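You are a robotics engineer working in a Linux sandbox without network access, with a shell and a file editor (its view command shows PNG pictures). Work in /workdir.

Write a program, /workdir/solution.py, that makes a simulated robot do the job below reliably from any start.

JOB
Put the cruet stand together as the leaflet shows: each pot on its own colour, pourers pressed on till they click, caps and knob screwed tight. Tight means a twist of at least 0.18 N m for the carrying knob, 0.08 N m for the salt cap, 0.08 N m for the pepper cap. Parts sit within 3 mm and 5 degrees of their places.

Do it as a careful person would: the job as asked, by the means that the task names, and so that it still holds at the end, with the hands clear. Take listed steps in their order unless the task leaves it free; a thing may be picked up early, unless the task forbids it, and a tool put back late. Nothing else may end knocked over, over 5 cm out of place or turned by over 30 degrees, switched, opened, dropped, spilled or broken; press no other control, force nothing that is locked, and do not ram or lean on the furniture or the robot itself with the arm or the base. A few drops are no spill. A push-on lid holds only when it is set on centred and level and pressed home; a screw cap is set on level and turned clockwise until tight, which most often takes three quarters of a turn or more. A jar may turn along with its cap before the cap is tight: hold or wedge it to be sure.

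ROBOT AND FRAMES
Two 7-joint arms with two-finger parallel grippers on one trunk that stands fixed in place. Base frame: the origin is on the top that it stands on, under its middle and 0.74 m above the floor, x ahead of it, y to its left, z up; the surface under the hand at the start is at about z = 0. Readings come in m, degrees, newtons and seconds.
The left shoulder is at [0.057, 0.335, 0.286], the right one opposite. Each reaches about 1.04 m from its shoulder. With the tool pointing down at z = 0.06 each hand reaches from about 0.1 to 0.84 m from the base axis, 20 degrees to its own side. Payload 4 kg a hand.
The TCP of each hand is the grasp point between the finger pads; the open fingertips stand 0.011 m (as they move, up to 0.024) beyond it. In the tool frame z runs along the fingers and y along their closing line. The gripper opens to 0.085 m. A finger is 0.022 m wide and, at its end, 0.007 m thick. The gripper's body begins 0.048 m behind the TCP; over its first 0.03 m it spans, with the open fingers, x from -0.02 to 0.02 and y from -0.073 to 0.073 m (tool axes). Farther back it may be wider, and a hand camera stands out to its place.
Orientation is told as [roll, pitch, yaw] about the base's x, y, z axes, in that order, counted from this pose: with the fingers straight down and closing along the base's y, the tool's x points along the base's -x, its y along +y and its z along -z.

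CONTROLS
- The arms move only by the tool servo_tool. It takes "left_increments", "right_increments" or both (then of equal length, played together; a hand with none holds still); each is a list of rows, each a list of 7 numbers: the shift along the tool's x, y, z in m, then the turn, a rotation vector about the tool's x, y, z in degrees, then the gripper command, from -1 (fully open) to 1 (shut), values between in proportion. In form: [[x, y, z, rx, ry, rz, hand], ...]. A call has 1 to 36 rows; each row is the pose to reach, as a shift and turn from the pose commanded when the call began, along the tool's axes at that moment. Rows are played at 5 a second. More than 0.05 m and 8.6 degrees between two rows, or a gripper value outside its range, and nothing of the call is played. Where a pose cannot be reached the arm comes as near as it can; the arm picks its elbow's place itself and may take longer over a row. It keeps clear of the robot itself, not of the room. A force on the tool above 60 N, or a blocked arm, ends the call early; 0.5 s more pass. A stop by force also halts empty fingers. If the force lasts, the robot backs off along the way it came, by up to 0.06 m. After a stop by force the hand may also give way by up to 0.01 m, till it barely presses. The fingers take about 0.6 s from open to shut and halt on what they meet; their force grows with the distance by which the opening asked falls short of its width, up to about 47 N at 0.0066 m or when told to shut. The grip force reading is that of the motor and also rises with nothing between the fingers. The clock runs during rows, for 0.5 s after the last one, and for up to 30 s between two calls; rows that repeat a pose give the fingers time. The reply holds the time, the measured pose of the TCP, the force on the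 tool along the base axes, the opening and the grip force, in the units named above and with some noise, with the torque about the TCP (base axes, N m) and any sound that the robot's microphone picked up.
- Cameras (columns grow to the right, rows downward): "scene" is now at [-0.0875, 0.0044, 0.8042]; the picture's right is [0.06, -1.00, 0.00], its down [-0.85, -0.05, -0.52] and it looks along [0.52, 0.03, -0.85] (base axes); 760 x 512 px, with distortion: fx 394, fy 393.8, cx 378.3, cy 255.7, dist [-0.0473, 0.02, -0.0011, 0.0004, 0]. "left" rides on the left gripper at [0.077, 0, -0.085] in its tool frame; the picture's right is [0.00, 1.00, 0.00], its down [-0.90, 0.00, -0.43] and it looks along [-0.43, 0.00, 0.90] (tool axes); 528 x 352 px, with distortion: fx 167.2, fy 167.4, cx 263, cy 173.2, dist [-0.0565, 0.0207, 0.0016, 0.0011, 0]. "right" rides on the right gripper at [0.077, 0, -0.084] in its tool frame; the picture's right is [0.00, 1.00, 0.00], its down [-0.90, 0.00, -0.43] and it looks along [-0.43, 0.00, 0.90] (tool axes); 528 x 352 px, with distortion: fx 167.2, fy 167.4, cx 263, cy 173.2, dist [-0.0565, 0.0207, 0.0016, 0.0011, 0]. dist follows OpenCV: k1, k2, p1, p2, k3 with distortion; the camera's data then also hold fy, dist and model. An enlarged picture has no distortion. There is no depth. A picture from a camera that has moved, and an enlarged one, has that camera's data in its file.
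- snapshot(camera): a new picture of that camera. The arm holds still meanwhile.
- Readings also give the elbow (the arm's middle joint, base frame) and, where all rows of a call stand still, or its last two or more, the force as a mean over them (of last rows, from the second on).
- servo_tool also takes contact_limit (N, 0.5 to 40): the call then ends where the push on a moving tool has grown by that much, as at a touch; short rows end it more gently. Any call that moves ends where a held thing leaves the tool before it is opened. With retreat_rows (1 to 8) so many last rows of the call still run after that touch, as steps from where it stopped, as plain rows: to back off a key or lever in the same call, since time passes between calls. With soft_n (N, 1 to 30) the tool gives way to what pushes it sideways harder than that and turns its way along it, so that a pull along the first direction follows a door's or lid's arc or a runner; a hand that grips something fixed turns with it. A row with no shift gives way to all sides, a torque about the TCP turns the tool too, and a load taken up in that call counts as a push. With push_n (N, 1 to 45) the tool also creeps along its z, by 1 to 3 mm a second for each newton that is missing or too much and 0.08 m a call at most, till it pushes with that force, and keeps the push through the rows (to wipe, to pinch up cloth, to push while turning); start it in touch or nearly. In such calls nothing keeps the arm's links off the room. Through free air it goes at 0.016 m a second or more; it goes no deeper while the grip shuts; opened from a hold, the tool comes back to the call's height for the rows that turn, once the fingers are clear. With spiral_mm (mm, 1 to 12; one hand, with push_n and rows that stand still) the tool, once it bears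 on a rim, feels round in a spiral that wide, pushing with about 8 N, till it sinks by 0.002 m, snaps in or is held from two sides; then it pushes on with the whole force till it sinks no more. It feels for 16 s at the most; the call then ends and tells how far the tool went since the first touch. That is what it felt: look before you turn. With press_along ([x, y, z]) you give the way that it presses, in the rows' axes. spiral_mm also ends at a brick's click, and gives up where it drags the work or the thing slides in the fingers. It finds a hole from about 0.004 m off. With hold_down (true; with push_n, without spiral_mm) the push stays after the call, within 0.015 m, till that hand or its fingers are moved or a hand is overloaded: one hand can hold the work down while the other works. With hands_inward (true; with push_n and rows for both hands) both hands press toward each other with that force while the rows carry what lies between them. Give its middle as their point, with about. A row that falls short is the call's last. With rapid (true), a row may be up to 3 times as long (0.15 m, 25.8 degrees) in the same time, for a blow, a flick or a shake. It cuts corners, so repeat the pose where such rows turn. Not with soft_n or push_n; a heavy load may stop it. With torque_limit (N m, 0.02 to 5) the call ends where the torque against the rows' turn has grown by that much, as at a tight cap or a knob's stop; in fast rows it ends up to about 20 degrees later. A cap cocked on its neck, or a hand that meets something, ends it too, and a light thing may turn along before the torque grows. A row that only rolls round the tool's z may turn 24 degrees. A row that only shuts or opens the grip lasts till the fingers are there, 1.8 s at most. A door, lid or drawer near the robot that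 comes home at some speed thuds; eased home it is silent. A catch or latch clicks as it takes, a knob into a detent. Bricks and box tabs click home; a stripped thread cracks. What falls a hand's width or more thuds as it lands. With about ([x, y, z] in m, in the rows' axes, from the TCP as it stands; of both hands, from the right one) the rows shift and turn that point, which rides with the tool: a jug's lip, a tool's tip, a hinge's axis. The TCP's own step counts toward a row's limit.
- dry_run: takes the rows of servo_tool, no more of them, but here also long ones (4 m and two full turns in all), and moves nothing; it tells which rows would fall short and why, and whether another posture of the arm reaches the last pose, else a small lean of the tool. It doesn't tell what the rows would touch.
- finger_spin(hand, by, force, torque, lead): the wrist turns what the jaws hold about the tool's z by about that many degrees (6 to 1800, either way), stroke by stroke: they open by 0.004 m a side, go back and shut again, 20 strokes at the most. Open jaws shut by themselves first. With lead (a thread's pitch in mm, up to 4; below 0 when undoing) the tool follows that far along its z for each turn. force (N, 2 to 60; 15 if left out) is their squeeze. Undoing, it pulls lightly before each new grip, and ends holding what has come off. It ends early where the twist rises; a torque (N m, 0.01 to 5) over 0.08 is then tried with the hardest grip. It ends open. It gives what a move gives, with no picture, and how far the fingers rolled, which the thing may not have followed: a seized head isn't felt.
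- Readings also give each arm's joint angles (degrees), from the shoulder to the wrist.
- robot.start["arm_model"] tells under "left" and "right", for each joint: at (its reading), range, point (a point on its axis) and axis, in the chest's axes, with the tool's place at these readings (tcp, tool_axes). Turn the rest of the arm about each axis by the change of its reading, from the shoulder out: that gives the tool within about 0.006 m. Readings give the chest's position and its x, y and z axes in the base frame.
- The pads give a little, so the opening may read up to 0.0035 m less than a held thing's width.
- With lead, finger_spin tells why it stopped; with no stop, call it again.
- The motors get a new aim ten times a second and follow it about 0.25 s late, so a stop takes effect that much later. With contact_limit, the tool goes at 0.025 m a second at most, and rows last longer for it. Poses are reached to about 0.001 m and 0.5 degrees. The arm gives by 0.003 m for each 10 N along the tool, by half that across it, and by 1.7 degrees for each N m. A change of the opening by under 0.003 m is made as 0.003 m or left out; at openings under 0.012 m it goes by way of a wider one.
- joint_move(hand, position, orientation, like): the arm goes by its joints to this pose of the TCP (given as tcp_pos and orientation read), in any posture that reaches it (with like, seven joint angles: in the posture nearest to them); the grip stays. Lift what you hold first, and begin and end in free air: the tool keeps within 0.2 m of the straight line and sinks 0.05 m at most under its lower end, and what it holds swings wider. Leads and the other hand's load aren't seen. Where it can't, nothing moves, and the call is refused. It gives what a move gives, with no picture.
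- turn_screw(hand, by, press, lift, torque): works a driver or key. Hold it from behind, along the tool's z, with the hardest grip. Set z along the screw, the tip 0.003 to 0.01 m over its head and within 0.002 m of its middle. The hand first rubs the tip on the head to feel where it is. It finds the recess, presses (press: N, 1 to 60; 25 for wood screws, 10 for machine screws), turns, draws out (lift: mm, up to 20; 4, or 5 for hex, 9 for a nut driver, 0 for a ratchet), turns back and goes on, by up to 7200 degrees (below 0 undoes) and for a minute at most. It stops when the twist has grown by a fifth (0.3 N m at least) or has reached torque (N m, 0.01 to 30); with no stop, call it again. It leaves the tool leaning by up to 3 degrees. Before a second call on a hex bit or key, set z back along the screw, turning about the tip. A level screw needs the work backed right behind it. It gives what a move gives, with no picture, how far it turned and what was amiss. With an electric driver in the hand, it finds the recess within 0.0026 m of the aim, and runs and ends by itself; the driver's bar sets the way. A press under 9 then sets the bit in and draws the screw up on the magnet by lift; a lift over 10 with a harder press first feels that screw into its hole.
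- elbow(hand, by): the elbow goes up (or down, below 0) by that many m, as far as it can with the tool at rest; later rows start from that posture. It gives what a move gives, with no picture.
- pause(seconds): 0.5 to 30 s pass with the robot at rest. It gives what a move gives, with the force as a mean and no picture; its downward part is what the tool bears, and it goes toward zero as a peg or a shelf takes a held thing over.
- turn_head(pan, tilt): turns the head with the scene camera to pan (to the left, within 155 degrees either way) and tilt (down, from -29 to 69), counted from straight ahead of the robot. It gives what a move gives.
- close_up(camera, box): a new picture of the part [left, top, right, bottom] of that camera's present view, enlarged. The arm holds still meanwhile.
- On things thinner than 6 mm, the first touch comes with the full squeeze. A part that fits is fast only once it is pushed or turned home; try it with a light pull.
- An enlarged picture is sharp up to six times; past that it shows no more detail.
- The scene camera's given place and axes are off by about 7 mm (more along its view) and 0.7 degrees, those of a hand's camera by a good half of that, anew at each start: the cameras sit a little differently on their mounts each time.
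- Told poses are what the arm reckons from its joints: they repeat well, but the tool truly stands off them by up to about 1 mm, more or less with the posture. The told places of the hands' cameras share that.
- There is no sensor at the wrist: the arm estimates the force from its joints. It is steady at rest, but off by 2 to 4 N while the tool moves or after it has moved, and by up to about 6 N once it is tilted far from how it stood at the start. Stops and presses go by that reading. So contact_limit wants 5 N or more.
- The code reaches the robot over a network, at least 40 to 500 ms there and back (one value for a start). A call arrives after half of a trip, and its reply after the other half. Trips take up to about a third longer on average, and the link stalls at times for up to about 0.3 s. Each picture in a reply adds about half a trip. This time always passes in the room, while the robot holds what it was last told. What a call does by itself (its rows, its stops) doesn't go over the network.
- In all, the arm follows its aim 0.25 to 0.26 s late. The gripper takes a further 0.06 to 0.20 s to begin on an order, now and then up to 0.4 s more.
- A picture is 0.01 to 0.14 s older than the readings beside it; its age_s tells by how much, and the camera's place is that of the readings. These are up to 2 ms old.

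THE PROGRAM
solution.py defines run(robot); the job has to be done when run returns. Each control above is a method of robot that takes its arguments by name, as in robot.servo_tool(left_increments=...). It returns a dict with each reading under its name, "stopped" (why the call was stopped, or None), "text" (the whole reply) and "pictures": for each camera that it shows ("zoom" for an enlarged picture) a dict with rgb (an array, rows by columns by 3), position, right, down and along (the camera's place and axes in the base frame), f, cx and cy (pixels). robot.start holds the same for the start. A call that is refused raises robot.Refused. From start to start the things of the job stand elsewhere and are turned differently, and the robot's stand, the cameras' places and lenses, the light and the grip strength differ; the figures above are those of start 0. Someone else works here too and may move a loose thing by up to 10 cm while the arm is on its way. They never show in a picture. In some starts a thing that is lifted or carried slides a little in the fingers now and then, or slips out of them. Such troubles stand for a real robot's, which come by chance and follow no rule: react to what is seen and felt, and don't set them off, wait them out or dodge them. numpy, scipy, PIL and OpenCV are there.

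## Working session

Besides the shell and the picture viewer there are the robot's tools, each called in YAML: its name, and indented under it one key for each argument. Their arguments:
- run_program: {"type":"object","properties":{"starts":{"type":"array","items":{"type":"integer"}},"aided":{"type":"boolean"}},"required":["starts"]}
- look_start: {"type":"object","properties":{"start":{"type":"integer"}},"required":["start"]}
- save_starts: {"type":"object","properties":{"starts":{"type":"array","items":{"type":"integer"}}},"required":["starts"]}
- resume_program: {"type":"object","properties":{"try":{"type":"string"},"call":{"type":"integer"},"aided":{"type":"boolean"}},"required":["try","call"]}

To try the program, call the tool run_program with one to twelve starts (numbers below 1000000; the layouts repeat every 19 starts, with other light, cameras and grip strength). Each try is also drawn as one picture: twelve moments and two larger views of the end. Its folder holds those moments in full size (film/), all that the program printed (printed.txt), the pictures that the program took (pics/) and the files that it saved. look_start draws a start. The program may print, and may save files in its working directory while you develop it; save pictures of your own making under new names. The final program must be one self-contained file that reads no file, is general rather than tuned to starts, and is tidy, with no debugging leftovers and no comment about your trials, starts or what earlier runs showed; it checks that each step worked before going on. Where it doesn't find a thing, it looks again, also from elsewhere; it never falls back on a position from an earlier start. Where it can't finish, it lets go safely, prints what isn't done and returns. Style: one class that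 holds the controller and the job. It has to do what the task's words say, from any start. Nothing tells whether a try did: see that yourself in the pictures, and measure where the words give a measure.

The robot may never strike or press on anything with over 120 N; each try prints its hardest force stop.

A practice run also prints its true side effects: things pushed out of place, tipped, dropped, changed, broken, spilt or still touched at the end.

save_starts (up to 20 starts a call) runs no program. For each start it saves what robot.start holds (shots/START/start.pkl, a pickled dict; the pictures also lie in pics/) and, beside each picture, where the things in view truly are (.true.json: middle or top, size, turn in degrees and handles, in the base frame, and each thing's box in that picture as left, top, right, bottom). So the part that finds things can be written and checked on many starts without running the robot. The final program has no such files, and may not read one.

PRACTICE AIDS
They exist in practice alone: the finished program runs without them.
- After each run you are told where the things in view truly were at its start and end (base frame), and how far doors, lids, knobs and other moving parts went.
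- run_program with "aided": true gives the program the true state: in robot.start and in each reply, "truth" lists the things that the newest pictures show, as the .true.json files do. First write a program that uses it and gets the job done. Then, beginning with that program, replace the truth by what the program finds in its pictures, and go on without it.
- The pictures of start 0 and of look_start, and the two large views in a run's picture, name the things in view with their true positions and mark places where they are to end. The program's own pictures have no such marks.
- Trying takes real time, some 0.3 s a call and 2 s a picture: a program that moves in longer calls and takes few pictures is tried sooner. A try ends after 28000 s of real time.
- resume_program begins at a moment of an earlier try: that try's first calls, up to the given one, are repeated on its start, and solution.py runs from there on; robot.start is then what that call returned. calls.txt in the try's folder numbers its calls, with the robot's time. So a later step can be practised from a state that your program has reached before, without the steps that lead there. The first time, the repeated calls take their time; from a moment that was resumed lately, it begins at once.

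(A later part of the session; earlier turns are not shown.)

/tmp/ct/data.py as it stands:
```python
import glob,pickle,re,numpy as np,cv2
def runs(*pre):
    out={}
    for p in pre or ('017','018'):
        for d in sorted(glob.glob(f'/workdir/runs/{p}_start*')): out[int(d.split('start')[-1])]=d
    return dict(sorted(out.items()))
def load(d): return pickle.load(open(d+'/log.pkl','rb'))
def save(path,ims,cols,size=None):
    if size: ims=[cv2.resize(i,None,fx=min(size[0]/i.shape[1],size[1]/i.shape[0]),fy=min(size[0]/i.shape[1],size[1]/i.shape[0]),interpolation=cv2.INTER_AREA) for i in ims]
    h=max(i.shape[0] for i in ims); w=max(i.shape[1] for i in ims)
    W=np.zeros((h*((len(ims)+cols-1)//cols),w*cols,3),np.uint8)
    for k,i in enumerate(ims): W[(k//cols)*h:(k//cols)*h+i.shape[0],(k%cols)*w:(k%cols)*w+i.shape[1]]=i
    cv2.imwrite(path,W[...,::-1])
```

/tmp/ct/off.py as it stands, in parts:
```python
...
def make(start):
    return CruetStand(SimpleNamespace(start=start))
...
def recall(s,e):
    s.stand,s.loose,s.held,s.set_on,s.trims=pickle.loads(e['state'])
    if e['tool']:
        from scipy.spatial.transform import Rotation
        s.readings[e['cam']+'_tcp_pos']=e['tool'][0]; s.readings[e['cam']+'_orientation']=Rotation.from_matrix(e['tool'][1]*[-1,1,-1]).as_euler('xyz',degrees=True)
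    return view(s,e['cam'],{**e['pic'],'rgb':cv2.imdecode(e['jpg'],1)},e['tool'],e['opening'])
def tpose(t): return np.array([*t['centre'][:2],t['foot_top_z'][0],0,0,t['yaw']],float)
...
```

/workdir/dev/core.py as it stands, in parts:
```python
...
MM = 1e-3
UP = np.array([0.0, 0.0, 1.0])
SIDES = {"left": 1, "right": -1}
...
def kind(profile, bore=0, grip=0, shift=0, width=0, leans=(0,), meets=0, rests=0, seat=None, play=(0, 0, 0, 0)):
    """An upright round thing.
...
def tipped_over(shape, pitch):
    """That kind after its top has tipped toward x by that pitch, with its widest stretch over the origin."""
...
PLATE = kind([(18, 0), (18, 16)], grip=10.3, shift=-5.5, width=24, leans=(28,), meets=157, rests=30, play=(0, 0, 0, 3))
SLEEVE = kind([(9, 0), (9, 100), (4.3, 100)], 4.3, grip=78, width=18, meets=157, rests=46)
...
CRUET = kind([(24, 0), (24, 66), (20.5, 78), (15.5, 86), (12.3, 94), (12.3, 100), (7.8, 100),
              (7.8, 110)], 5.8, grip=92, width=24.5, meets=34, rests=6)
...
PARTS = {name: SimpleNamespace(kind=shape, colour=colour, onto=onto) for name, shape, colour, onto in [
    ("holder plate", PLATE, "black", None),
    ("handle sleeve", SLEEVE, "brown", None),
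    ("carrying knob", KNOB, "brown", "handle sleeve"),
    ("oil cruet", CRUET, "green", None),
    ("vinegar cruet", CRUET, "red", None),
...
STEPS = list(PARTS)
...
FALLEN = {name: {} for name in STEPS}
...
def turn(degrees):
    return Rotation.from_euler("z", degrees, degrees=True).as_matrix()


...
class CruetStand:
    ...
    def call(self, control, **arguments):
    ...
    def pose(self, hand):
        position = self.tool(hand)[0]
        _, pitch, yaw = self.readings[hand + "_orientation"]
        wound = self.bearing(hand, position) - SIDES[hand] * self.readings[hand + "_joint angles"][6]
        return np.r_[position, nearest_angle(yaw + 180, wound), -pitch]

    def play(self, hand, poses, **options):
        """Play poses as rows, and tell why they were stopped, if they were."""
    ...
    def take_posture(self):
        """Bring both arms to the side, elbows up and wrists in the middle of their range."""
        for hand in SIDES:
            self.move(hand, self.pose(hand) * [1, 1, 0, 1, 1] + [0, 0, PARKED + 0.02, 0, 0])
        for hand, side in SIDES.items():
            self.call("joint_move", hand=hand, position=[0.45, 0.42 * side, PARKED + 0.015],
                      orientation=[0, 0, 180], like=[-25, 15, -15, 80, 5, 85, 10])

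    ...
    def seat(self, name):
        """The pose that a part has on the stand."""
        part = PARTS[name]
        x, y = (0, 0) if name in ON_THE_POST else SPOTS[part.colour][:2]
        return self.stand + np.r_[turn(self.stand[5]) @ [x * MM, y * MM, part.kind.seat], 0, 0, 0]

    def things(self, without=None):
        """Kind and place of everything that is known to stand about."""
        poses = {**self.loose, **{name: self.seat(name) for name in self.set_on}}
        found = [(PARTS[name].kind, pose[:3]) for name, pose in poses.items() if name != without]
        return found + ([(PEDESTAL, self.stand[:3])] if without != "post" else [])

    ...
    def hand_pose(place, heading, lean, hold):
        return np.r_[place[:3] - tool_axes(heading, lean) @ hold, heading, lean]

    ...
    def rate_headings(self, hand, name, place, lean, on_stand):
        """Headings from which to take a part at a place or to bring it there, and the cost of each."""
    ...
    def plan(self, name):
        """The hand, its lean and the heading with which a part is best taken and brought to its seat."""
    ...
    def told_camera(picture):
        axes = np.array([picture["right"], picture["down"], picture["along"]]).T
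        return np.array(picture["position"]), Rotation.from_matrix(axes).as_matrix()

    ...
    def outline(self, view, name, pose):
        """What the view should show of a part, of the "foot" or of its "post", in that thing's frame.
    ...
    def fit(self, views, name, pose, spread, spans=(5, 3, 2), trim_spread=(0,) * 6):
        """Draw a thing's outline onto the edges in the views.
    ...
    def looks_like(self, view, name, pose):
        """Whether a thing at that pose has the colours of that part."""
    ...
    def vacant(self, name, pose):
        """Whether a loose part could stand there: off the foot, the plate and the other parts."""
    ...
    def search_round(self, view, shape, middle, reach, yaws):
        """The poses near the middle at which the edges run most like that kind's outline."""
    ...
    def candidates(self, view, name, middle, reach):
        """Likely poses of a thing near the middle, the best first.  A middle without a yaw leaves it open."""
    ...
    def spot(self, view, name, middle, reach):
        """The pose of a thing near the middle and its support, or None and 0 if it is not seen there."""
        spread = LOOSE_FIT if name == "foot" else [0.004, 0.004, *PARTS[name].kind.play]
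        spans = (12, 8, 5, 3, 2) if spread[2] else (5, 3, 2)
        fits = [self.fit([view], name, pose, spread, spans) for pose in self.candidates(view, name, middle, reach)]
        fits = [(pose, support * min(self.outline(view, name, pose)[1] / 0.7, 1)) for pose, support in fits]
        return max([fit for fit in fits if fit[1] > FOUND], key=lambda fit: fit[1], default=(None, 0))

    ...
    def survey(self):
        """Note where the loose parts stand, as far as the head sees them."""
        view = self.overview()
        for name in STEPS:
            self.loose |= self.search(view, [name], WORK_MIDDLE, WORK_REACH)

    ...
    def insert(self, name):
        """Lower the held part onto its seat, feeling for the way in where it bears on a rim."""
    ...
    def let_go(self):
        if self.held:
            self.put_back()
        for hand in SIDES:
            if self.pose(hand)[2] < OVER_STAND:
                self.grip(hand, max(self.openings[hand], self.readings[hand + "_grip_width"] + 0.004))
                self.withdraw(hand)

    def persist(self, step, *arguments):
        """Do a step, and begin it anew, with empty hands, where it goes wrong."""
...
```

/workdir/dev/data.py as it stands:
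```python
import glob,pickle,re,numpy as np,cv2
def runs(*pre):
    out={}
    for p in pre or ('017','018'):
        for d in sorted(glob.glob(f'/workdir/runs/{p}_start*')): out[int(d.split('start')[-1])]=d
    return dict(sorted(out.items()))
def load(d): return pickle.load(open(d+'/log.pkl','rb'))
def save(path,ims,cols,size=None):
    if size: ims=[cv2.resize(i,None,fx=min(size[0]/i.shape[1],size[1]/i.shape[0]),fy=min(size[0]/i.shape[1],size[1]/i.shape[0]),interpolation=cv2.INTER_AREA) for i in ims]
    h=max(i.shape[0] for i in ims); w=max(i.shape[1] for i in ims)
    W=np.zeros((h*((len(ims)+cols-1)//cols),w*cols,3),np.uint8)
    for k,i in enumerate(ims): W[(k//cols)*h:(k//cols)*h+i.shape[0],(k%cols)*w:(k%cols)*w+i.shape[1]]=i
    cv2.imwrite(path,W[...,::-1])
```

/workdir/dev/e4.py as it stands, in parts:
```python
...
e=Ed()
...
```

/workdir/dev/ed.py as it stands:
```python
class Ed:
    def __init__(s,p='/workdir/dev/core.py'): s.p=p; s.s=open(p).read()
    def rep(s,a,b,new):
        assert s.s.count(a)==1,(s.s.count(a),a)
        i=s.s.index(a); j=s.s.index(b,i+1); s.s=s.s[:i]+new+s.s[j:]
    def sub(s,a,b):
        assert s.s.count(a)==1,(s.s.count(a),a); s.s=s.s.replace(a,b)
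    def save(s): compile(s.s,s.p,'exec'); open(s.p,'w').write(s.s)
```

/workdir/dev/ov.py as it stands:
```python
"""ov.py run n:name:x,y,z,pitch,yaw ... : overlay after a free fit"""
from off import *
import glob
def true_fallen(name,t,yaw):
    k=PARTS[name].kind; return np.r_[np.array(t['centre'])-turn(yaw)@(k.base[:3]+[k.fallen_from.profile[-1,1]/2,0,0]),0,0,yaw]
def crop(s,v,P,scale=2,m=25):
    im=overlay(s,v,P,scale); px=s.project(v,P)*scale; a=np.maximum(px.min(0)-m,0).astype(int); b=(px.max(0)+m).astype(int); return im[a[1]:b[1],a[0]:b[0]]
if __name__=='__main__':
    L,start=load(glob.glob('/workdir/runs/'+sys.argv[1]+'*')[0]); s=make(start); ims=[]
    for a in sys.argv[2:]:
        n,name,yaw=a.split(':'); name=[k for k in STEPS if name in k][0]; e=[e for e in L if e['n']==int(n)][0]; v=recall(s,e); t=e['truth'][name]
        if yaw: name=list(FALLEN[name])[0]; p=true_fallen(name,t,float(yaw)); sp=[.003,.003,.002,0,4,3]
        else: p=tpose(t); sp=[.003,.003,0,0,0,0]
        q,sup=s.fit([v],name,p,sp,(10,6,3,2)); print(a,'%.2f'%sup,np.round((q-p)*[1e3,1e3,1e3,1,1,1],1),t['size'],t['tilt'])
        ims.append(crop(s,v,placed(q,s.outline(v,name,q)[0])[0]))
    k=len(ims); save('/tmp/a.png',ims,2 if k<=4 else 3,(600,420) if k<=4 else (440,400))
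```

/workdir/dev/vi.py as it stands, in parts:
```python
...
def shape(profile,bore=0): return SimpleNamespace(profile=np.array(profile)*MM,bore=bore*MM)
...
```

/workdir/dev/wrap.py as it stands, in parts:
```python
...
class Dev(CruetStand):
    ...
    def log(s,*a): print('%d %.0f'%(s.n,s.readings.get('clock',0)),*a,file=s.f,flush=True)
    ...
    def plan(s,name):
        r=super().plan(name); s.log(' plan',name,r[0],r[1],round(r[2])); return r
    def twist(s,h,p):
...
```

```bash
cd /workdir/dev; cat > /tmp/s2.py <<'E'
import sys; sys.path.insert(0,'/workdir/dev')
from off import *
from ov import true_fallen,crop
import core,copy
base=CRUET.profile.copy(); ims=[]
run,name,yaw='031_start103','vinegar cruet',32.5
L,start=load('/workdir/runs/'+run); s=make(start); f='fallen '+name
k=PARTS[f].kind; k.fallen_from=copy.copy(CRUET); pr=base.copy(); pr[:,0]-=.7*MM; k.fallen_from.profile=pr
for a in (345,365,388):
    ea=[e for e in L if e['n']==a][0]; va=recall(s,ea); t=ea['truth'][name]; prior=s.loose[f].copy()
    s.loose={k_:v for k_,v in s.loose.items() if name not in k_}
    tp=true_fallen(f,t,yaw); tp[4]=t['tilt']-90; tp[2]+=.022*np.sin(np.radians(tp[4])); R=turn(yaw)
    def sh(p): return '%s %.1f %.1f'%(np.round((p-tp)[:3]@R*1e3,1),(p-tp)[4],(p-tp)[5])
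    print('prior',sh(prior))
    raw=s.search_round(va,k,prior,.015,prior[5]+np.arange(-12,13,6))
    print([(sh(p),s.vacant(f,p),s.looks_like(va,f,p)) for p in raw[:5]])
    for p in [tp,prior]+s.candidates(va,f,prior,.015):
        q,sup=s.fit([va],f,p,[.004,.004,*k.play],(12,8,5,3,2)); print(a,sh(p),'->',sh(q),'%.2f'%sup)
E
python /tmp/s2.py
```

```text
prior [ 3.8 -2.8 -3.1] 0.6 -0.1
[('[ 0.   0.5 -3.1] 5.0 -0.1', False, True), ('[ 9.4 -0.5 -3.1] 5.0 -0.1', True, True), ('[-19.1  -0.7  -3.1] 5.0 -0.1', False, True), ('[ -0.2 -26.1  -3.1] 5.0 5.9', True, False), ('[-1.7 26.6 -3.1] 5.0 -0.1', True, False)]
345 [0. 0. 0.] 0.0 0.0 -> [ 2.4 -0.5 -3.1] -1.8 0.5 0.73
345 [ 3.8 -2.8 -3.1] 0.6 -0.1 -> [ 2.6 -0.5 -3.4] -2.2 0.5 0.74
345 [ 9.4 -0.5 -3.1] 5.0 -0.1 -> [11.1 -0.6 -1.2] 0.7 0.6 0.44
345 [-6.2 19.4 -3.1] 5.0 -0.1 -> [-5.9 20.5 -3.8] 7.3 0.7 0.18
prior [ 3.8 -2.8 -3.1] 0.6 -0.1
[('[-0.8 -0.7 -3.1] 5.0 -0.1', False, True), ('[ 9.4 -0.5 -3.1] 5.0 -0.1', True, True), ('[-18.   -1.5  -3.1] 5.0 -0.1', False, True), ('[ -0.2 -26.2  -3.1] 5.0 5.9', True, False), ('[27.5  1.4 -3.1] 5.0 5.9', True, True)]
365 [0. 0. 0.] 0.0 0.0 -> [ 2.2 -0.6 -3. ] -1.8 0.4 0.73
365 [ 3.8 -2.8 -3.1] 0.6 -0.1 -> [ 2.4 -0.5 -3.4] -2.4 0.5 0.73
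365 [ 9.4 -0.5 -3.1] 5.0 -0.1 -> [10.7 -0.7 -1.1] 1.0 0.4 0.43
365 [27.5  1.4 -3.1] 5.0 5.9 -> [26.9  0.8 -3.4] 5.2 4.6 0.24
prior [12.4  0.7 -7.1] -0.9 0.4
[('[-0.6 -0.2 -7.1] 5.0 0.4', False, True), ('[ 9.5  0.  -7.1] 5.0 0.4', True, True), ('[31.5  0.9 -7.1] 5.0 6.4', True, True), ('[ 0.6 17.3 -7.1] 5.0 -11.6', True, True), ('[13.  16.  -7.1] 5.0 -11.6', True, True)]
388 [0. 0. 0.] 0.0 0.0 -> [ 2.5 -0.4 -3. ] -1.6 0.2 0.74
388 [12.4  0.7 -7.1] -0.9 0.4 -> [ 9.  -0.3 -4.5] 3.1 0.4 0.39
388 [ 9.5  0.  -7.1] 5.0 0.4 -> [ 8.  -0.3 -5.1] 9.7 0.5 0.43
388 [31.5  0.9 -7.1] 5.0 6.4 -> [31.1  0.8 -5.9] 6.6 3.0 0.26
388 [ 0.6 17.3 -7.1] 5.0 -11.6 -> [ 2.5 16.  -4.6] 2.9 -13.3 0.18
```

```bash
cd /workdir/dev; cat > /tmp/s3.py <<'E'
import sys,glob; sys.path.insert(0,'/workdir/dev')
from off import *
import core,copy,collections
base=CRUET.profile.copy(); R=collections.defaultdict(list)
variants={'0':[0]*8,'body.4':[.4,.4,.4,.4,0,0,0,0],'body.7':[.7,.7,.7,.7,0,0,0,0],'all.4':[.4]*8,'all.7':[.7]*8,'b.7n.3':[.7,.7,.7,.7,.3,.3,.3,.3]}
for d in sorted(glob.glob('/workdir/runs/02[678]_*'))+['/workdir/runs/030_start101']:
    try: L,start=load(d)
    except Exception as e: continue
    s=make(start)
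    for e in L:
        by=e['by'].split('<')[1]
        if not e['by'].startswith('look_at') or by not in('pick','on_seat','confirm','look_from_above','aim','search'): continue
        v=None
        for name in('oil cruet','vinegar cruet'):
            t=e['truth'].get(name)
            if not t or t['tilt']>2: continue
            p=e['pic']; o,a=s.told_camera(p); r=(np.array(t['centre'])-o)@a; px=np.array([p['cx'],p['cy']])+p['f']*r[:2]/r[2]
            im=cv2.imdecode(e['jpg'],cv2.IMREAD_REDUCED_GRAYSCALE_8); size=np.array(im.shape[::-1])*8
            if np.abs(px-size/2).max()>size[1]*.2: continue
            v=v or recall(s,e)
            if s.stand is None: continue
            tp=tpose(t)
            for k,sh in variants.items():
                CRUET.profile=base-np.c_[sh,np.zeros(8)]*MM
                q,sup=s.fit([v],name,tp,[.002,.002,0,0,0,0]); R[by,k].append((sup,np.linalg.norm((q-tp)[:2])*1e3))
for k,v in sorted(R.items()):
    v=np.array(v); print(k,len(v),'sup mean %.2f min %.2f p10 %.2f  err mean %.2f max %.2f'%(v[:,0].mean(),v[:,0].min(),np.percentile(v[:,0],10),v[:,1].mean(),v[:,1].max()))
E
time python /tmp/s3.py
```

```text
('aim', '0') 34 sup mean 0.57 min 0.22 p10 0.37  err mean 0.60 max 1.31
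('aim', 'all.4') 34 sup mean 0.40 min 0.20 p10 0.29  err mean 0.52 max 1.08
('aim', 'all.7') 34 sup mean 0.33 min 0.24 p10 0.24  err mean 0.51 max 1.10
('aim', 'b.7n.3') 34 sup mean 0.39 min 0.19 p10 0.29  err mean 0.49 max 0.91
('aim', 'body.4') 34 sup mean 0.53 min 0.23 p10 0.32  err mean 0.55 max 1.30
('aim', 'body.7') 34 sup mean 0.48 min 0.24 p10 0.32  err mean 0.54 max 1.18
('confirm', '0') 35 sup mean 0.64 min 0.29 p10 0.42  err mean 0.61 max 1.26
('confirm', 'all.4') 35 sup mean 0.38 min 0.28 p10 0.31  err mean 0.35 max 0.77
('confirm', 'all.7') 35 sup mean 0.35 min 0.20 p10 0.24  err mean 0.38 max 0.88
('confirm', 'b.7n.3') 35 sup mean 0.39 min 0.26 p10 0.31  err mean 0.36 max 0.88
('confirm', 'body.4') 35 sup mean 0.58 min 0.26 p10 0.38  err mean 0.57 max 1.30
('confirm', 'body.7') 35 sup mean 0.55 min 0.26 p10 0.32  err mean 0.52 max 1.30
('look_from_above', '0') 34 sup mean 0.69 min 0.35 p10 0.60  err mean 0.56 max 1.16
('look_from_above', 'all.4') 34 sup mean 0.48 min 0.35 p10 0.38  err mean 0.35 max 0.78
('look_from_above', 'all.7') 34 sup mean 0.39 min 0.28 p10 0.31  err mean 0.30 max 0.68
('look_from_above', 'b.7n.3') 34 sup mean 0.46 min 0.33 p10 0.38  err mean 0.35 max 0.84
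('look_from_above', 'body.4') 34 sup mean 0.68 min 0.33 p10 0.55  err mean 0.55 max 1.16
('look_from_above', 'body.7') 34 sup mean 0.60 min 0.38 p10 0.51  err mean 0.52 max 1.03
('on_seat', '0') 2 sup mean 0.69 min 0.68 p10 0.69  err mean 0.71 max 0.81
('on_seat', 'all.4') 2 sup mean 0.40 min 0.37 p10 0.38  err mean 0.24 max 0.28
('on_seat', 'all.7') 2 sup mean 0.38 min 0.33 p10 0.34  err mean 0.21 max 0.21
('on_seat', 'b.7n.3') 2 sup mean 0.44 min 0.42 p10 0.42  err mean 0.29 max 0.35
('on_seat', 'body.4') 2 sup mean 0.65 min 0.63 p10 0.64  err mean 0.66 max 0.73
('on_seat', 'body.7') 2 sup mean 0.62 min 0.62 p10 0.62  err mean 0.61 max 0.62
('pick', '0') 34 sup mean 0.65 min 0.30 p10 0.57  err mean 0.67 max 1.21
('pick', 'all.4') 34 sup mean 0.45 min 0.30 p10 0.40  err mean 0.52 max 1.05
('pick', 'all.7') 34 sup mean 0.36 min 0.26 p10 0.30  err mean 0.38 max 0.84
('pick', 'b.7n.3') 34 sup mean 0.46 min 0.25 p10 0.38  err mean 0.51 max 1.12
('pick', 'body.4') 34 sup mean 0.64 min 0.29 p10 0.61  err mean 0.67 max 1.24
('pick', 'body.7') 34 sup mean 0.58 min 0.28 p10 0.46  err mean 0.64 max 1.19
('search', '0') 60 sup mean 0.64 min 0.53 p10 0.58  err mean 0.88 max 1.73
('search', 'all.4') 60 sup mean 0.61 min 0.43 p10 0.56  err mean 0.79 max 1.50
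('search', 'all.7') 60 sup mean 0.52 min 0.43 p10 0.47  err mean 0.74 max 1.50
('search', 'b.7n.3') 60 sup mean 0.63 min 0.47 p10 0.56  err mean 0.87 max 1.65
('search', 'body.4') 60 sup mean 0.67 min 0.60 p10 0.62  err mean 0.95 max 1.85
('search', 'body.7') 60 sup mean 0.66 min 0.59 p10 0.61  err mean 0.95 max 1.85
real	0m38.516s
user	0m37.132s
sys	0m1.418s
```

```bash
cd /workdir/dev; cp core.py core_031.py; python - <<'E'
from ed import Ed
e=Ed()
e.sub('''from contextlib import suppress
''','''from contextlib import suppress
from itertools import product
''')
e.sub('''        oblong=play[3] > 0, fallen_from=None)''','''        oblong=play[3] > 0, fallen_from=None, slides=[0])''')
e.rep('def tipped_over','PLATE = kind','''def tipped_over(shape, pitch):
    """That kind after its top has tipped toward x by that pitch, with its widest stretch over the origin.

    Its slides are the places along that stretch at which it can be gripped.
    """
    (radii, heights), sin, cos = shape.profile.T / MM, np.sin(np.radians(pitch)), np.cos(np.radians(pitch))
    radius, widest = radii.max(), heights[radii == radii.max()]
    waist, height = widest.mean(), max(radii * sin - heights * cos)
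    half = max(waist, heights[-1] - waist, radius)
    fallen = kind([(half, 0), (half, height + radius * sin)],
                  grip=height + waist * cos - 6, width=2 * radius, play=(3, 0, 4, 3))
    fallen.base = np.array([-waist * sin * MM, 0, height * MM, 0, pitch, 0])
    fallen.slides += [slide * MM for slide in (12, -12, -24, -36) if abs(slide) + 10 < np.ptp(widest) / 2]
    narrower = 0.7 * (shape is CRUET)  # its glossy sides mirror what it lies on
    fallen.fallen_from = kind(np.c_[radii - narrower, heights], shape.bore / MM)
    return fallen


''')
e.sub('''POST = kind([(3, 52), (3, 157)])
''','''PEG = kind([(4, 0), (4, 24)])  # on which the sleeve stands at first
POST = kind([(3, 52), (3, 157)])
''')
e.rep('def placed(','def foot_marks','''def axes_of(pose):
    return Rotation.from_euler("xyz", pose[3:6], degrees=True).as_matrix()


def placed(pose, outline):
    """The points and tangents of an outline with its thing at that pose."""
    axes = axes_of(pose)
    return pose[:3] + outline[:, :3] @ axes.T, outline[:, 3:] @ axes.T


def relative(pose, point):
    """A point in the frame of a thing at that pose."""
    return (point - pose[:3]) @ axes_of(pose)


def slid(pose, slide):
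    """A pose shifted along its own x."""
    return pose + np.r_[slide * axes_of(pose)[:, 0], 0, 0, 0]


''')
e.sub('''        self.setbacks = 0  # how often''','''        self.pegs = []  # that stand empty
        self.setbacks = 0  # how often''')
e.sub('''        self.bad_headings = []  # from which the present part was not seen or not reached''',
'''        self.tried = []  # places and headings at which the hand has gone for the present part''')
e.sub('''        found = [(PARTS[name].kind, pose[:3]) for name, pose in poses.items() if name != without]''',
'''        found = [(PARTS[name].kind, pose[:3]) for name, pose in poses.items() if name != without and name in STEPS]''')
e.sub('''self.things(without=name) + slab + self.rims:''','''self.things(without=name) + slab + self.rims + self.pegs:''')
e.sub('''        for heading in () if on_stand else self.bad_headings:
            cost += np.exp(-(np.sin(np.radians(headings - heading)) / 0.6) ** 2)
''','''        for spot, heading in self.tried:
            cost += np.exp(-(np.sin(np.radians(headings - heading)) / 0.6) ** 2
                           - (np.linalg.norm(place[:2] - spot[:2]) / 0.012) ** 2)
''')
e.rep('    def plan(self','    # ------------------------------------------------------------------ seeing','''    def plan(self, name):
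        """The hand, lean, heading and slide with which a part is best taken and brought to its seat."""
        shape, options = PARTS[name].kind, []
        for hand, (rank, lean), slide in product(SIDES, enumerate(shape.leans), shape.slides):
            headings, cost = self.rate_headings(hand, name, slid(self.loose[name], slide), lean, False)
            if not shape.fallen_from:
                _, bringing = self.rate_headings(hand, name, self.seat(name), lean, True)
                cost += bringing if shape is PLATE else bringing.min()
            options.append((cost.min() + 0.1 * rank + 5 * abs(slide), hand, lean, headings[cost.argmin()], slide))
        return min(options)[1:]

''')
e.sub('''        return all(np.linalg.norm(pose[:2] - place[:2]) > shape.profile[0, 0]
                   for shape, place in self.things(without=name))''','''        return name not in STEPS or all(np.linalg.norm(pose[:2] - place[:2]) > shape.profile[0, 0]
                                        for shape, place in self.things(without=name))''')
e.sub('''        """Whether a loose part could stand there: off the foot, the plate and the other parts."""''',
'''        """Whether a loose part could be there: off the foot, the plate and, unless it fell, the other parts."""''')
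e.sub('''        _, lean, heading = self.plan(name)
        self.bad_headings.append(heading)
        hold, place = self.hold(shape, lean), self.loose[name]
        self.openings[hand] = shape.width + (0.02 if shape is PLATE else 0.012)
        hover = self.hand_pose(place + np.r_[UP * (shape.profile[-1, 1] - shape.grip + 0.02), 0, 0, 0],
                               heading, lean, hold)
''','''        _, lean, heading, slide = self.plan(name)
        hold, place = self.hold(shape, lean), self.loose[name]
        self.tried.append((slid(place, slide), heading))
        self.openings[hand] = shape.width + (0.02 if shape is PLATE else 0.012)
        hover = self.hand_pose(slid(place, slide), heading, lean, hold)
        hover[2] += shape.profile[-1, 1] - shape.grip + 0.02
''')
e.sub('''        goal = self.hand_pose(found, heading, lean, hold)
''','''        goal = self.hand_pose(slid(found, slide), heading, lean, hold)
''')
e.sub('''        if shape is not SLEEVE:  # it leaves a peg behind
            self.clearings.append(found)
''','''        if shape is SLEEVE:
            self.pegs.append((PEG, found[:3]))
        elif not shape.fallen_from:
            self.clearings.append(found)
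''')
e.sub('''            self.bad_headings, self.rims, self.run_down = [], [], 0''','''            self.tried, self.rims, self.run_down = [], [], 0''')
e.save()
E
sed -i "s/s.log(' plan',name,r\[0\],r\[1\],round(r\[2\]))/s.log(' plan',name,'slide',r[3],r[0],r[1],round(r[2]))/" wrap.py
cat > drop2.py <<'E'
"""development harness: a chosen list of parts, each let go once; nothing is screwed"""
from drop import *
def runner(order,keep=()):
    class Quick(Drop):
        which=[n for n in order[1:] if n not in keep]
        def screw_cap(s,name): pass
        def assemble(s):
            STEPS[:]=order+[n for n in STEPS if n not in order]
            s.take_posture(); s.call('turn_head',pan=0,tilt=60); s.lenses['scene']=s.call('snapshot',camera='scene')['pictures']['scene']
            for h in SIDES: s.persist(s.calibrate_with,h)
            s.survey()
            for name in order:
                s.tried,s.rims=[],[]
                try: s.persist(s.mount,name)
                except RuntimeError as e: s.log('!! gave a b up',name); s.let_go(); [s.loose.pop(f,None) for f in FALLEN[name]]
                s.done.append(name)
    def run(robot):
        core.TRIES=4; out=[]; core.print=lambda *a:out.append(' '.join(map(str,a)))
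        Quick(robot).run()
        print([l for l in out if 'in place' not in l and 'let go' not in l])
    return run
E
cd ..; cat > solution.py <<'E'
import sys; sys.path.insert(0,'/workdir/dev')
from drop2 import runner
run=runner(['holder plate','salt shaker','pepper shaker','salt cap','pepper cap','piri-piri bottle','toothpick pot'])
E
python -c "import solution"
```

```text
(no output)
```

run_program:
  starts: [0,1,2,3]
  aided: true

```text
start 0: the program ran to its end; ended at 1786 s after 550 calls; force stops 0; side effects: none; picture: runs/032_start0/film.png
truly, at the start (base frame, m): cruet stand foot middle [0.444, -0.025, 0.079], turned 144.0 degrees; holder plate middle [0.585, -0.249, 0.012], turned 135.0 degrees; handle sleeve middle [0.131, 0.137, 0.054], turned 138.0 degrees; oil cruet middle [0.711, -0.211, 0.059], turned 135.0 degrees; vinegar cruet middle [0.623, -0.123, 0.059], turned 135.0 degrees; salt shaker middle [0.282, 0.096, 0.034], turned 138.0 degrees; pepper shaker middle [0.23, 0.143, 0.034], turned 138.0 degrees; piri-piri bottle middle [0.236, 0.044, 0.047], turned 138.0 degrees; toothpick pot middle [0.184, 0.091, 0.041], turned 138.0 degrees; carrying knob middle [0.202, 0.211, 0.019], turned -134.0 degrees; oil pourer middle [0.729, -0.145, 0.023], turned 135.0 degrees; vinegar pourer middle [0.689, -0.105, 0.023], turned 135.0 degrees; salt cap middle [0.359, 0.173, 0.011], turned -104.0 degrees; pepper cap middle [0.28, 0.199, 0.011], turned 138.0 degrees; cruet stand leaflet middle [0.23, -0.218, 0.133], turned 137.0 degrees; cruet tray middle [0.633, -0.201, 0.006], turned 135.0 degrees
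truly, at the end (base frame, m): cruet stand foot middle [0.444, -0.025, 0.079], turned 144.0 degrees; holder plate middle [0.444, -0.024, 0.042], turned 145.0 degrees; handle sleeve middle [0.146, 0.144, 0.054], turned 140.0 degrees; oil cruet middle [0.711, -0.211, 0.059], turned 135.0 degrees; vinegar cruet middle [0.623, -0.124, 0.059], turned 135.0 degrees; salt shaker middle [0.487, -0.012, 0.036], turned -141.0 degrees; pepper shaker middle [0.444, 0.019, 0.036], turned -114.0 degrees; piri-piri bottle middle [0.529, -0.041, 0.049], turned -23.0 degrees; toothpick pot middle [0.402, 0.049, 0.043], turned 140.0 degrees; carrying knob middle [0.215, 0.219, 0.019], turned -133.0 degrees; oil pourer middle [0.729, -0.145, 0.023], turned 135.0 degrees; vinegar pourer middle [0.689, -0.105, 0.023], turned 135.0 degrees; salt cap middle [0.487, -0.012, 0.069], turned -39.0 degrees; pepper cap middle [0.444, 0.017, 0.073], turned -10.0 degrees; cruet stand leaflet middle [0.23, -0.218, 0.133], turned 137.0 degrees
['the salt shaker is not where it was: trying again', 'the toothpick pot is not to be seen: trying again', 'the toothpick pot is not to be seen: trying again', 'not done: handle sleeve, carrying knob, oil cruet, vinegar cruet, oil pourer, vinegar pourer']

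start 1: the program ran to its end; ended at 1439 s after 453 calls; force stops 0; side effects: none; picture: runs/032_start1/film.png
truly, at the start (base frame, m): cruet stand foot middle [0.511, 0.071, 0.079], turned 104.0 degrees; holder plate middle [0.434, -0.198, 0.012], turned 88.0 degrees; handle sleeve middle [0.4, 0.4, 0.054], turned 90.0 degrees; oil cruet middle [0.548, -0.263, 0.059], turned 88.0 degrees; vinegar cruet middle [0.551, -0.139, 0.059], turned 88.0 degrees; salt shaker middle [0.47, 0.26, 0.034], turned 90.0 degrees; pepper shaker middle [0.507, 0.312, 0.034], turned -171.0 degrees; piri-piri bottle middle [0.4, 0.26, 0.047], turned 90.0 degrees; toothpick pot middle [0.4, 0.33, 0.041], turned 90.0 degrees; carrying knob middle [0.47, 0.4, 0.019], turned 90.0 degrees; oil pourer middle [0.609, -0.231, 0.023], turned 88.0 degrees; vinegar pourer middle [0.61, -0.175, 0.023], turned 88.0 degrees; salt cap middle [0.573, 0.282, 0.011], turned 134.0 degrees; pepper cap middle [0.54, 0.37, 0.011], turned -108.0 degrees; cruet stand leaflet middle [0.188, 0.047, 0.133], turned 81.0 degrees; shaker tray middle [0.505, 0.33, 0.013], turned 90.0 degrees
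truly, at the end (base frame, m): cruet stand foot middle [0.511, 0.071, 0.079], turned 104.0 degrees; holder plate middle [0.511, 0.072, 0.038], turned 105.0 degrees; handle sleeve middle [0.401, 0.4, 0.054], turned 89.0 degrees; oil cruet middle [0.548, -0.263, 0.059], turned 88.0 degrees; vinegar cruet middle [0.551, -0.139, 0.059], turned 88.0 degrees; salt shaker middle [0.552, 0.055, 0.036], turned 42.0 degrees; pepper shaker middle [0.538, 0.107, 0.036], turned 179.0 degrees; piri-piri bottle middle [0.566, 0.005, 0.049], turned -78.0 degrees; toothpick pot middle [0.527, 0.158, 0.042], turned -148.0 degrees; carrying knob middle [0.472, 0.401, 0.019], turned 90.0 degrees; oil pourer middle [0.609, -0.231, 0.023], turned 88.0 degrees; vinegar pourer middle [0.61, -0.175, 0.023], turned 88.0 degrees; salt cap middle [0.551, 0.055, 0.073], turned 111.0 degrees; pepper cap middle [0.538, 0.107, 0.069], turned -34.0 degrees; shaker tray middle [0.506, 0.33, 0.013], turned 90.0 degrees; cruet tray middle [0.502, -0.2, 0.006], turned 88.0 degrees
['not done: handle sleeve, carrying knob, oil cruet, vinegar cruet, oil pourer, vinegar pourer']

start 2: the program ran to its end; ended at 4320 s after 1041 calls; force stops 0; side effects: none; picture: runs/032_start2/film.png
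truly, at the start (base frame, m): cruet stand foot middle [0.507, -0.02, 0.079], turned 90.0 degrees; holder plate middle [0.437, -0.29, 0.012], turned 90.0 degrees; handle sleeve middle [0.392, 0.306, 0.054], turned 92.0 degrees; oil cruet middle [0.553, -0.352, 0.059], turned 90.0 degrees; vinegar cruet middle [0.553, -0.228, 0.059], turned 90.0 degrees; salt shaker middle [0.466, 0.167, 0.034], turned 92.0 degrees; pepper shaker middle [0.464, 0.237, 0.034], turned 92.0 degrees; piri-piri bottle middle [0.396, 0.166, 0.047], turned 92.0 degrees; toothpick pot middle [0.394, 0.236, 0.041], turned 92.0 degrees; carrying knob middle [0.525, 0.324, 0.019], turned -67.0 degrees; oil pourer middle [0.613, -0.318, 0.023], turned 90.0 degrees; vinegar pourer middle [0.613, -0.262, 0.023], turned 90.0 degrees; salt cap middle [0.541, 0.17, 0.011], turned 92.0 degrees; pepper cap middle [0.539, 0.239, 0.011], turned 92.0 degrees; shaker tray middle [0.499, 0.238, 0.013], turned 92.0 degrees; cruet stand leaflet middle [0.189, 0.0, 0.133], turned 81.0 degrees
truly, at the end (base frame, m): cruet stand foot middle [0.507, -0.02, 0.079], turned 90.0 degrees; holder plate middle [0.507, -0.021, 0.038], turned 89.0 degrees; handle sleeve middle [0.392, 0.306, 0.054], turned 92.0 degrees; oil cruet middle [0.553, -0.352, 0.059], turned 90.0 degrees; vinegar cruet middle [0.553, -0.228, 0.059], turned 90.0 degrees; salt shaker middle [0.52, 0.11, 0.026], turned 11.0 degrees; pepper shaker middle [0.543, 0.006, 0.036], turned 101.0 degrees; piri-piri bottle middle [0.541, -0.1, 0.049], turned 20.0 degrees; toothpick pot middle [0.544, 0.057, 0.043], turned 35.0 degrees; carrying knob middle [0.525, 0.324, 0.019], turned -67.0 degrees; oil pourer middle [0.613, -0.318, 0.023], turned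 90.0 degrees; vinegar pourer middle [0.613, -0.262, 0.023], turned 90.0 degrees; salt cap middle [0.542, -0.05, 0.013], turned 112.0 degrees; pepper cap middle [0.543, 0.006, 0.069], turned -152.0 degrees; cruet tray middle [0.505, -0.29, 0.006], turned 90.0 degrees; shaker tray middle [0.499, 0.238, 0.013], turned 92.0 degrees
['the fallen salt shaker is not seen from above: trying again', 'the fallen salt shaker is not seen from above: trying again', 'the salt cap is not on its seat: trying again', 'the salt cap is not to be seen: trying again', 'not done: handle sleeve, carrying knob, oil cruet, vinegar cruet, oil pourer, vinegar pourer']

start 3: the program ran to its end; ended at 2189 s after 680 calls; force stops 0; side effects: none; picture: runs/032_start3/film.png
truly, at the start (base frame, m): cruet stand foot middle [0.492, -0.03, 0.079], turned 88.0 degrees; holder plate middle [0.437, -0.29, 0.012], turned 90.0 degrees; handle sleeve middle [0.4, 0.3, 0.054], turned 90.0 degrees; oil cruet middle [0.553, -0.352, 0.059], turned 90.0 degrees; vinegar cruet middle [0.553, -0.228, 0.059], turned 90.0 degrees; salt shaker middle [0.47, 0.16, 0.034], turned 90.0 degrees; pepper shaker middle [0.47, 0.23, 0.034], turned 90.0 degrees; piri-piri bottle middle [0.4, 0.16, 0.047], turned 90.0 degrees; toothpick pot middle [0.4, 0.23, 0.041], turned 90.0 degrees; carrying knob middle [0.51, 0.314, 0.019], turned 113.0 degrees; oil pourer middle [0.613, -0.318, 0.023], turned 90.0 degrees; vinegar pourer middle [0.613, -0.262, 0.023], turned 90.0 degrees; salt cap middle [0.545, 0.16, 0.011], turned 90.0 degrees; pepper cap middle [0.529, 0.223, 0.011], turned 91.0 degrees; shaker tray middle [0.505, 0.23, 0.013], turned 90.0 degrees; cruet stand leaflet middle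 [0.186, 0.003, 0.133], turned 96.0 degrees
truly, at the end (base frame, m): cruet stand foot middle [0.492, -0.03, 0.079], turned 88.0 degrees; holder plate middle [0.492, -0.03, 0.038], turned 88.0 degrees; handle sleeve middle [0.398, 0.3, 0.054], turned 90.0 degrees; oil cruet middle [0.553, -0.352, 0.059], turned 90.0 degrees; vinegar cruet middle [0.553, -0.228, 0.059], turned 90.0 degrees; salt shaker middle [0.526, -0.058, 0.036], turned -170.0 degrees; pepper shaker middle [0.528, -0.004, 0.036], turned 76.0 degrees; piri-piri bottle middle [0.436, 0.23, 0.02], turned 157.0 degrees; toothpick pot middle [0.529, 0.047, 0.043], turned 40.0 degrees; carrying knob middle [0.509, 0.314, 0.019], turned 113.0 degrees; oil pourer middle [0.613, -0.318, 0.023], turned 90.0 degrees; vinegar pourer middle [0.613, -0.262, 0.023], turned 90.0 degrees; salt cap middle [0.587, 0.071, 0.007], turned -41.0 degrees; pepper cap middle [0.528, -0.004, 0.069], turned 68.0 degrees; cruet tray middle [0.505, -0.29, 0.006], turned 90.0 degrees; shaker tray middle [0.503, 0.23, 0.013], turned 90.0 degrees
['the salt shaker is not where it was: trying again', 'the salt shaker is not to be seen: trying again', 'the salt cap does not go onto its seat: trying again', 'the salt cap does not go onto its seat: trying again', 'something is in the way over the fallen piri-piri bottle: trying again', 'something is in the way over the fallen piri-piri bottle: trying again', 'not done: handle sleeve, carrying knob, oil cruet, vinegar cruet, oil pourer, vinegar pourer']
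```

```bash
cd /workdir; cp dev/core_029.py solution.py; python dev/sum.py 032 | cut -c1-3500
```

```text
## 032_start0 salt shak@82 p.06(63.1)@91 p.07(63.2)@91 !!the salt shaker is not where it was@91; salt shak@93 !!salt shaker up 63 tip -16 -> [0.316, 0.148, 0.034] tilt 0@115 !!let go@115; pepp shak@153 THUD@168 !!pepper shaker up 95 tip -22 -> [0.237, 0.158, 0.034] tilt 0@172 !!let go@172; salt cap@210 !!salt cap up 59 tip 25 -> [0.357, 0.165, 0.011] tilt 0@229 !!let go@229; pepp cap@267 p.34(0.4)@277 !!pepper cap up 90 tip -20 -> [0.391, 0.195, 0.011] tilt 180@287 !!let go@287; pepp cap@288 p.32(0.3)@303 same@309[0,0/0]> T[1,0/180] same@314[0,0/0]> T[0,0/180] SPIRAL@322 SLID@325[3,7/0]> T[0,-0/179] same@330[0,0/0]> T[-2,-7/180]; piri bott@341 !!piri-piri bottle up 64 tip -12 -> [0.305, -0.022, 0.017] tilt 90@361 !!let go@361; piri bott@362 !!over piri-piri bottle@398 same@401[0,0/0]> T[-0,2/3] same@406[0,0/0]> T[-0,2/3]; toot pot@417 !!toothpick pot up 83 tip 21 -> [0.174, 0.002, 0.016] tilt 91@434 !!let go@434; toot pot@435 c.15(231.4)@457 c.17(232.1)@462 c.12(230.9)@465 c.17(230.6)@469 !!the toothpick pot is not to be seen@469; toot pot@469 c.15(231.8)@491 c.13(232.0)@496 c.11(230.5)@499 c.14(230.5)@503 !!the toothpick pot is not to be seen@503; toot pot@503 !!over toothpick pot@528 same@531[0,0/0]> T[0,-0/3] same@536[0,0/0]> T[0,-0/3] t.53(1.7)@547 t.54(2.0)@547
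## 032_start1 salt shak@84 THUD@99 !!salt shaker up 98 tip 19 -> [0.449, 0.247, 0.034] tilt 0@103 !!let go@103; pepp shak@138 !!pepper shaker up 66 tip 22 -> [0.507, 0.312, 0.034] tilt 0@154 !!let go@154; salt cap@188 THUD@200 !!salt cap up 91 tip 24 -> [0.568, 0.292, 0.011] tilt 180@204 !!let go@204; salt cap@205 SLID@226[3,7/0]> T[-0,-0/179] same@231[0,0/0]> T[-3,-7/179]; pepp cap@242 !!pepper cap up 91 tip -18 -> [0.6, 0.379, 0.011] tilt 0@260 !!let go@260; piri bott@294 THUD@307 !!piri-piri bottle up 95 tip -14 -> [0.494, 0.268, 0.02] tilt 91@311 !!let go@311; piri bott@312 !!over piri-piri bottle@354; toot pot@374 !!toothpick pot up 74 tip -15 -> [0.445, 0.238, 0.021] tilt 90@394 !!let go@394; toot pot@395 p.45(3.3)@417 p.50(3.4)@417 !!over toothpick pot@428 same@432[0,0/0]> T[1,4/180] same@437[0,0/0]> T[2,4/180] c.09(1.9)@448
## 032_start2 salt shak@83 THUD@96 !!salt shaker up 96 tip -22 -> [0.514, 0.113, 0.025] tilt 116@100 !!let go@100; salt shak@101 !!the fallen salt shaker is not seen from above@269; salt shak@269 !!the fallen salt shaker is not seen from above@438; salt shak@438 !!the fallen salt shaker is not seen from above@639 !!up salt shaker@639; pepp shak@639 !!pepper shaker up 85 tip -17 -> [0.484, 0.233, 0.034] tilt 0@656 !!let go@656; salt cap@691 !!salt cap up 73 tip -12 -> [0.545, 0.166, 0.011] tilt 0@712 !!let go@712; salt cap@713 a.11(159.9)@740 c.10(1.9)@749 c.15(1.4)@752 c.23(1.4)@755 c.22(1.9)@759 !!the salt cap is not on its seat@759; salt cap@759 !!the salt cap is not to be seen@813; salt cap@813 p.11(277.4)@860 p.12(277.1)@860 !!the fallen salt cap is not where it was@860 !!up salt cap@860; pepp cap@862 !!pepper cap up 84 tip -22 -> [0.552, 0.236, 0.011] tilt 0@882 !!let go@882; piri bott@920 THUD@935 !!piri-piri bottle up 94 tip -16 -> [0.403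, 0.176, 0.047] tilt 0@939 !!let go@939; toot pot@973 !!toothpick pot up 68 tip 17 -> [0.253, 0.413, 0.017] tilt 90@992 !!let go@992; toot pot@993 !!over toothpick pot@1019 c.34(0.6)@1039
## 032_start3 salt shak@85 p.09(39.6)@92 p.09(39.4)@92 !!the salt shaker is not where it was@92; salt shak@94 !!salt shaker up 100 tip -22 -> [0.435, 0.251, 0.021] tilt 90@114 !!let go@114; salt shak@115 c.13(322.0)@178 c.17(321.2)@182 c.15(322.0)@185 c.18(321.5)@189 !!the salt shaker is not to be seen@189; salt shak@189 !!over salt shaker@251; pepp shak@270 THUD@284 !!pepper shaker up 99 tip -15 -> [0.483, 0.227, 0.034] tilt 0@288 !!let go@288; salt cap@323 !!salt cap up 58 tip -19 -> [0.586, 0.072, 0.007] tilt 180@344 !!let go@344; salt cap@345 same@367[0,0/0]> T[-0,4/180] same@372[0,0/0]> T[0,4/180] SPIRAL@379 same@382[0,0/0]> T[0,4/180] same@387[0,0/0]> T[-0,4/180] SPIRAL@394 same@397[0,0/0]> T[0,3/180] same@402[0,0/0]> T[-0,3/179] SPIRAL@409 !!the salt cap does not go onto its seat@410; salt cap@418 SLID@431[1,4/0]> T[1,4/180] same@436[0,0/0]> T[0,-0/180] SPIRAL@444 same@447[0,0/0]> T[0,-0/180] same@452[0,0/0]> T[0,-0/180] SPIRAL@460 same@463[0,0/0]> T[-0,-0/180] same@468[0,0/0]> T[0,-1/180] SPIRAL@476 !!the salt cap does not go onto its seat@477; salt cap@485 same@497[0,0/0]> T[1,3/180] t.41(1.2)@498 same@502[0,0/0]> T[1,4/180] SPIRAL@509 !!the left hand is out of reach@511 !!up salt cap@511; pepp cap@518 !!pepper cap up 56 tip 21 -> [0.528, 0.222, 0.011] tilt 0@534 !!let go@534; piri bott@569 !!piri-piri bottle up 66 tip -15 -> [0.436, 0.23, 0.02] tilt 91@588 !!let go@588; piri bott@589 !!something is in the way over the fallen piri-piri bottle@600; piri bott@602 !!something is in the way over the fallen piri-piri bottle@608; piri bott@610 !!something is in the way over the fallen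 piri-piri bottle@616 !!up piri-piri bottle@616; toot pot@618 !!toothpick pot up 66 tip 15 -> [0.278, 0.215, 0.017] tilt 90@635 !!let go@635; toot pot@636 !!over toothpick pot@660 same@663[0,0/0]> T[-0,1/4] same@668[0,0/0]> T[0,2/4]
```

```bash
cd /workdir; grep -h "fit pick.*fallen\|dropped" runs/032*/dev.txt | cut -c1-200
```

```text
115 307 !! dropped a b salt shaker up 63 tip -16 -> [0.316, 0.148, 0.034] tilt 0
172 453 !! dropped a b pepper shaker up 95 tip -22 -> [0.237, 0.158, 0.034] tilt 0
229 600 !! dropped a b salt cap up 59 tip 25 -> [0.357, 0.165, 0.011] tilt 0
287 737 !! dropped a b pepper cap up 90 tip -20 -> [0.391, 0.195, 0.011] tilt 180
361 921 !! dropped a b piri-piri bottle up 64 tip -12 -> [0.305, -0.022, 0.017] tilt 90
388 1122   fit pick [385, 388] fallen piri-piri bottle sup 0.53 [305.2, -7.5, -1.5] moved [-0.1, 0.3, 0.8] [0.0, 0.6, -0.0] err [0.5, -0.4] z-1 tilt 90/89 yaw 271
388 1122   fit pick [388] fallen piri-piri bottle sup 0.55 [305.3, -8.8, 0.0] moved [0.1, -1.2, 0.0] [0.0, -2.3, -0.1] err [0.6, -0.9] z1 tilt 90/87 yaw 271
434 1208 !! dropped a b toothpick pot up 83 tip 21 -> [0.174, 0.002, 0.016] tilt 91
516 1725   fit pick [512, 516] fallen toothpick pot sup 0.66 [171.1, 6.9, -1.1] moved [-0.3, -0.2, 1.2] [0.0, 0.0, -1.0] err [0.1, -0.5] z0 tilt 91/89 yaw 299
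516 1725   fit pick [516] fallen toothpick pot sup 0.71 [171.3, 6.3, 0.0] moved [0.2, -0.6, 0.0] [0.0, -2.2, 0.0] err [0.0, -0.6] z1 tilt 91/87 yaw 299
103 288 !! dropped a b salt shaker up 98 tip 19 -> [0.449, 0.247, 0.034] tilt 0
154 432 !! dropped a b pepper shaker up 66 tip 22 -> [0.507, 0.312, 0.034] tilt 0
204 571 !! dropped a b salt cap up 91 tip 24 -> [0.568, 0.292, 0.011] tilt 180
260 712 !! dropped a b pepper cap up 91 tip -18 -> [0.6, 0.379, 0.011] tilt 0
311 842 !! dropped a b piri-piri bottle up 95 tip -14 -> [0.494, 0.268, 0.02] tilt 91
343 1079   fit pick [340, 343] fallen piri-piri bottle sup 0.68 [478.7, 271.4, 1.4] moved [-1.0, 0.3, 2.6] [0.0, 2.3, 0.1] err [-0.1, 1.4] z-2 tilt 91/91 yaw 353
343 1079   fit pick [343] fallen piri-piri bottle sup 0.77 [477.5, 271.6, 0.0] moved [-1.3, 0.2, 0.0] [0.0, 2.1, 0.3] err [-0.8, 1.7] z-4 tilt 91/93 yaw 353
394 1191 !! dropped a b toothpick pot up 74 tip -15 -> [0.445, 0.238, 0.021] tilt 90
417 1364   fit pick [413, 417] fallen toothpick pot sup 0.45 [448.4, 238.5, 1.2] moved [-0.2, 0.5, 3.3] [0.0, -1.0, 0.5] err [-2.7, 1.9] z-3 tilt 90/89 yaw 167
417 1364   fit pick [417] fallen toothpick pot sup 0.50 [448.6, 238.6, 0.0] moved [0.2, 0.1, 0.0] [0.0, 0.6, 0.4] err [-2.7, 2.0] z-4 tilt 90/90 yaw 167
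100 277 !! dropped a b salt shaker up 96 tip -22 -> [0.514, 0.113, 0.025] tilt 116
656 3384 !! dropped a b pepper shaker up 85 tip -17 -> [0.484, 0.233, 0.034] tilt 0
712 3528 !! dropped a b salt cap up 73 tip -12 -> [0.545, 0.166, 0.011] tilt 0
860 3868   fit pick [856, 860] fallen salt cap sup 0.11 [267.4, -64.0, 4.0] moved [-0.0, -1.1, -0.4] [0.0, 0.2, -0.0] err [-277.1, -13.6] z8 tilt 0/94 yaw 171
860 3868   fit pick [860] fallen salt cap sup 0.12 [267.6, -64.2, 4.0] moved [0.3, -0.2, 0.0] [0.0, 0.1, -0.2] err [-276.8, -13.8] z8 tilt 0/94 yaw 171
882 3918 !! dropped a b pepper cap up 84 tip -22 -> [0.552, 0.236, 0.011] tilt 0
939 4058 !! dropped a b piri-piri bottle up 94 tip -16 -> [0.403, 0.176, 0.047] tilt 0
992 4196 !! dropped a b toothpick pot up 68 tip 17 -> [0.253, 0.413, 0.017] tilt 90
1006 4252   fit pick [1002, 1006] fallen toothpick pot sup 0.53 [254.4, 417.7, -1.3] moved [0.3, 0.9, 4.2] [0.0, 2.6, -0.1] err [-1.5, -0.5] z-1 tilt 90/88 yaw 241
1006 4252   fit pick [1006] fallen toothpick pot sup 0.48 [254.4, 418.1, 0.0] moved [-0.0, 0.4, 0.0] [0.0, -0.2, -0.1] err [-1.5, -0.0] z0 tilt 90/88 yaw 241
114 346 !! dropped a b salt shaker up 100 tip -22 -> [0.435, 0.251, 0.021] tilt 90
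240 913   fit pick [236, 240] fallen salt shaker sup 0.58 [434.9, 246.9, 3.5] moved [0.1, -0.4, 0.4] [0.0, 1.2, 0.1] err [-0.3, -0.4] z-0 tilt 90/88 yaw 93
240 913   fit pick [240] fallen salt shaker sup 0.63 [435.0, 246.7, 4.0] moved [0.1, -0.2, 0.0] [0.0, 0.4, 0.2] err [-0.2, -0.4] z0 tilt 90/89 yaw 93
288 1036 !! dropped a b pepper shaker up 99 tip -15 -> [0.483, 0.227, 0.034] tilt 0
344 1202 !! dropped a b salt cap up 58 tip -19 -> [0.586, 0.072, 0.007] tilt 180
534 1757 !! dropped a b pepper cap up 56 tip 21 -> [0.528, 0.222, 0.011] tilt 0
588 1915 !! dropped a b piri-piri bottle up 66 tip -15 -> [0.436, 0.23, 0.02] tilt 91
635 2056 !! dropped a b toothpick pot up 66 tip 15 -> [0.278, 0.215, 0.017] tilt 90
647 2114   fit pick [643, 647] fallen toothpick pot sup 0.59 [280.6, 208.9, -2.0] moved [0.9, -1.4, 4.2] [0.0, 5.1, -0.1] err [-0.8, -0.3] z-2 tilt 90/91 yaw 120
647 2114   fit pick [647] fallen toothpick pot sup 0.71 [279.6, 210.5, 0.0] moved [-1.0, 1.7, 0.0] [0.0, -4.3, -0.2] err [-1.1, 0.3] z0 tilt 90/87 yaw 120
```

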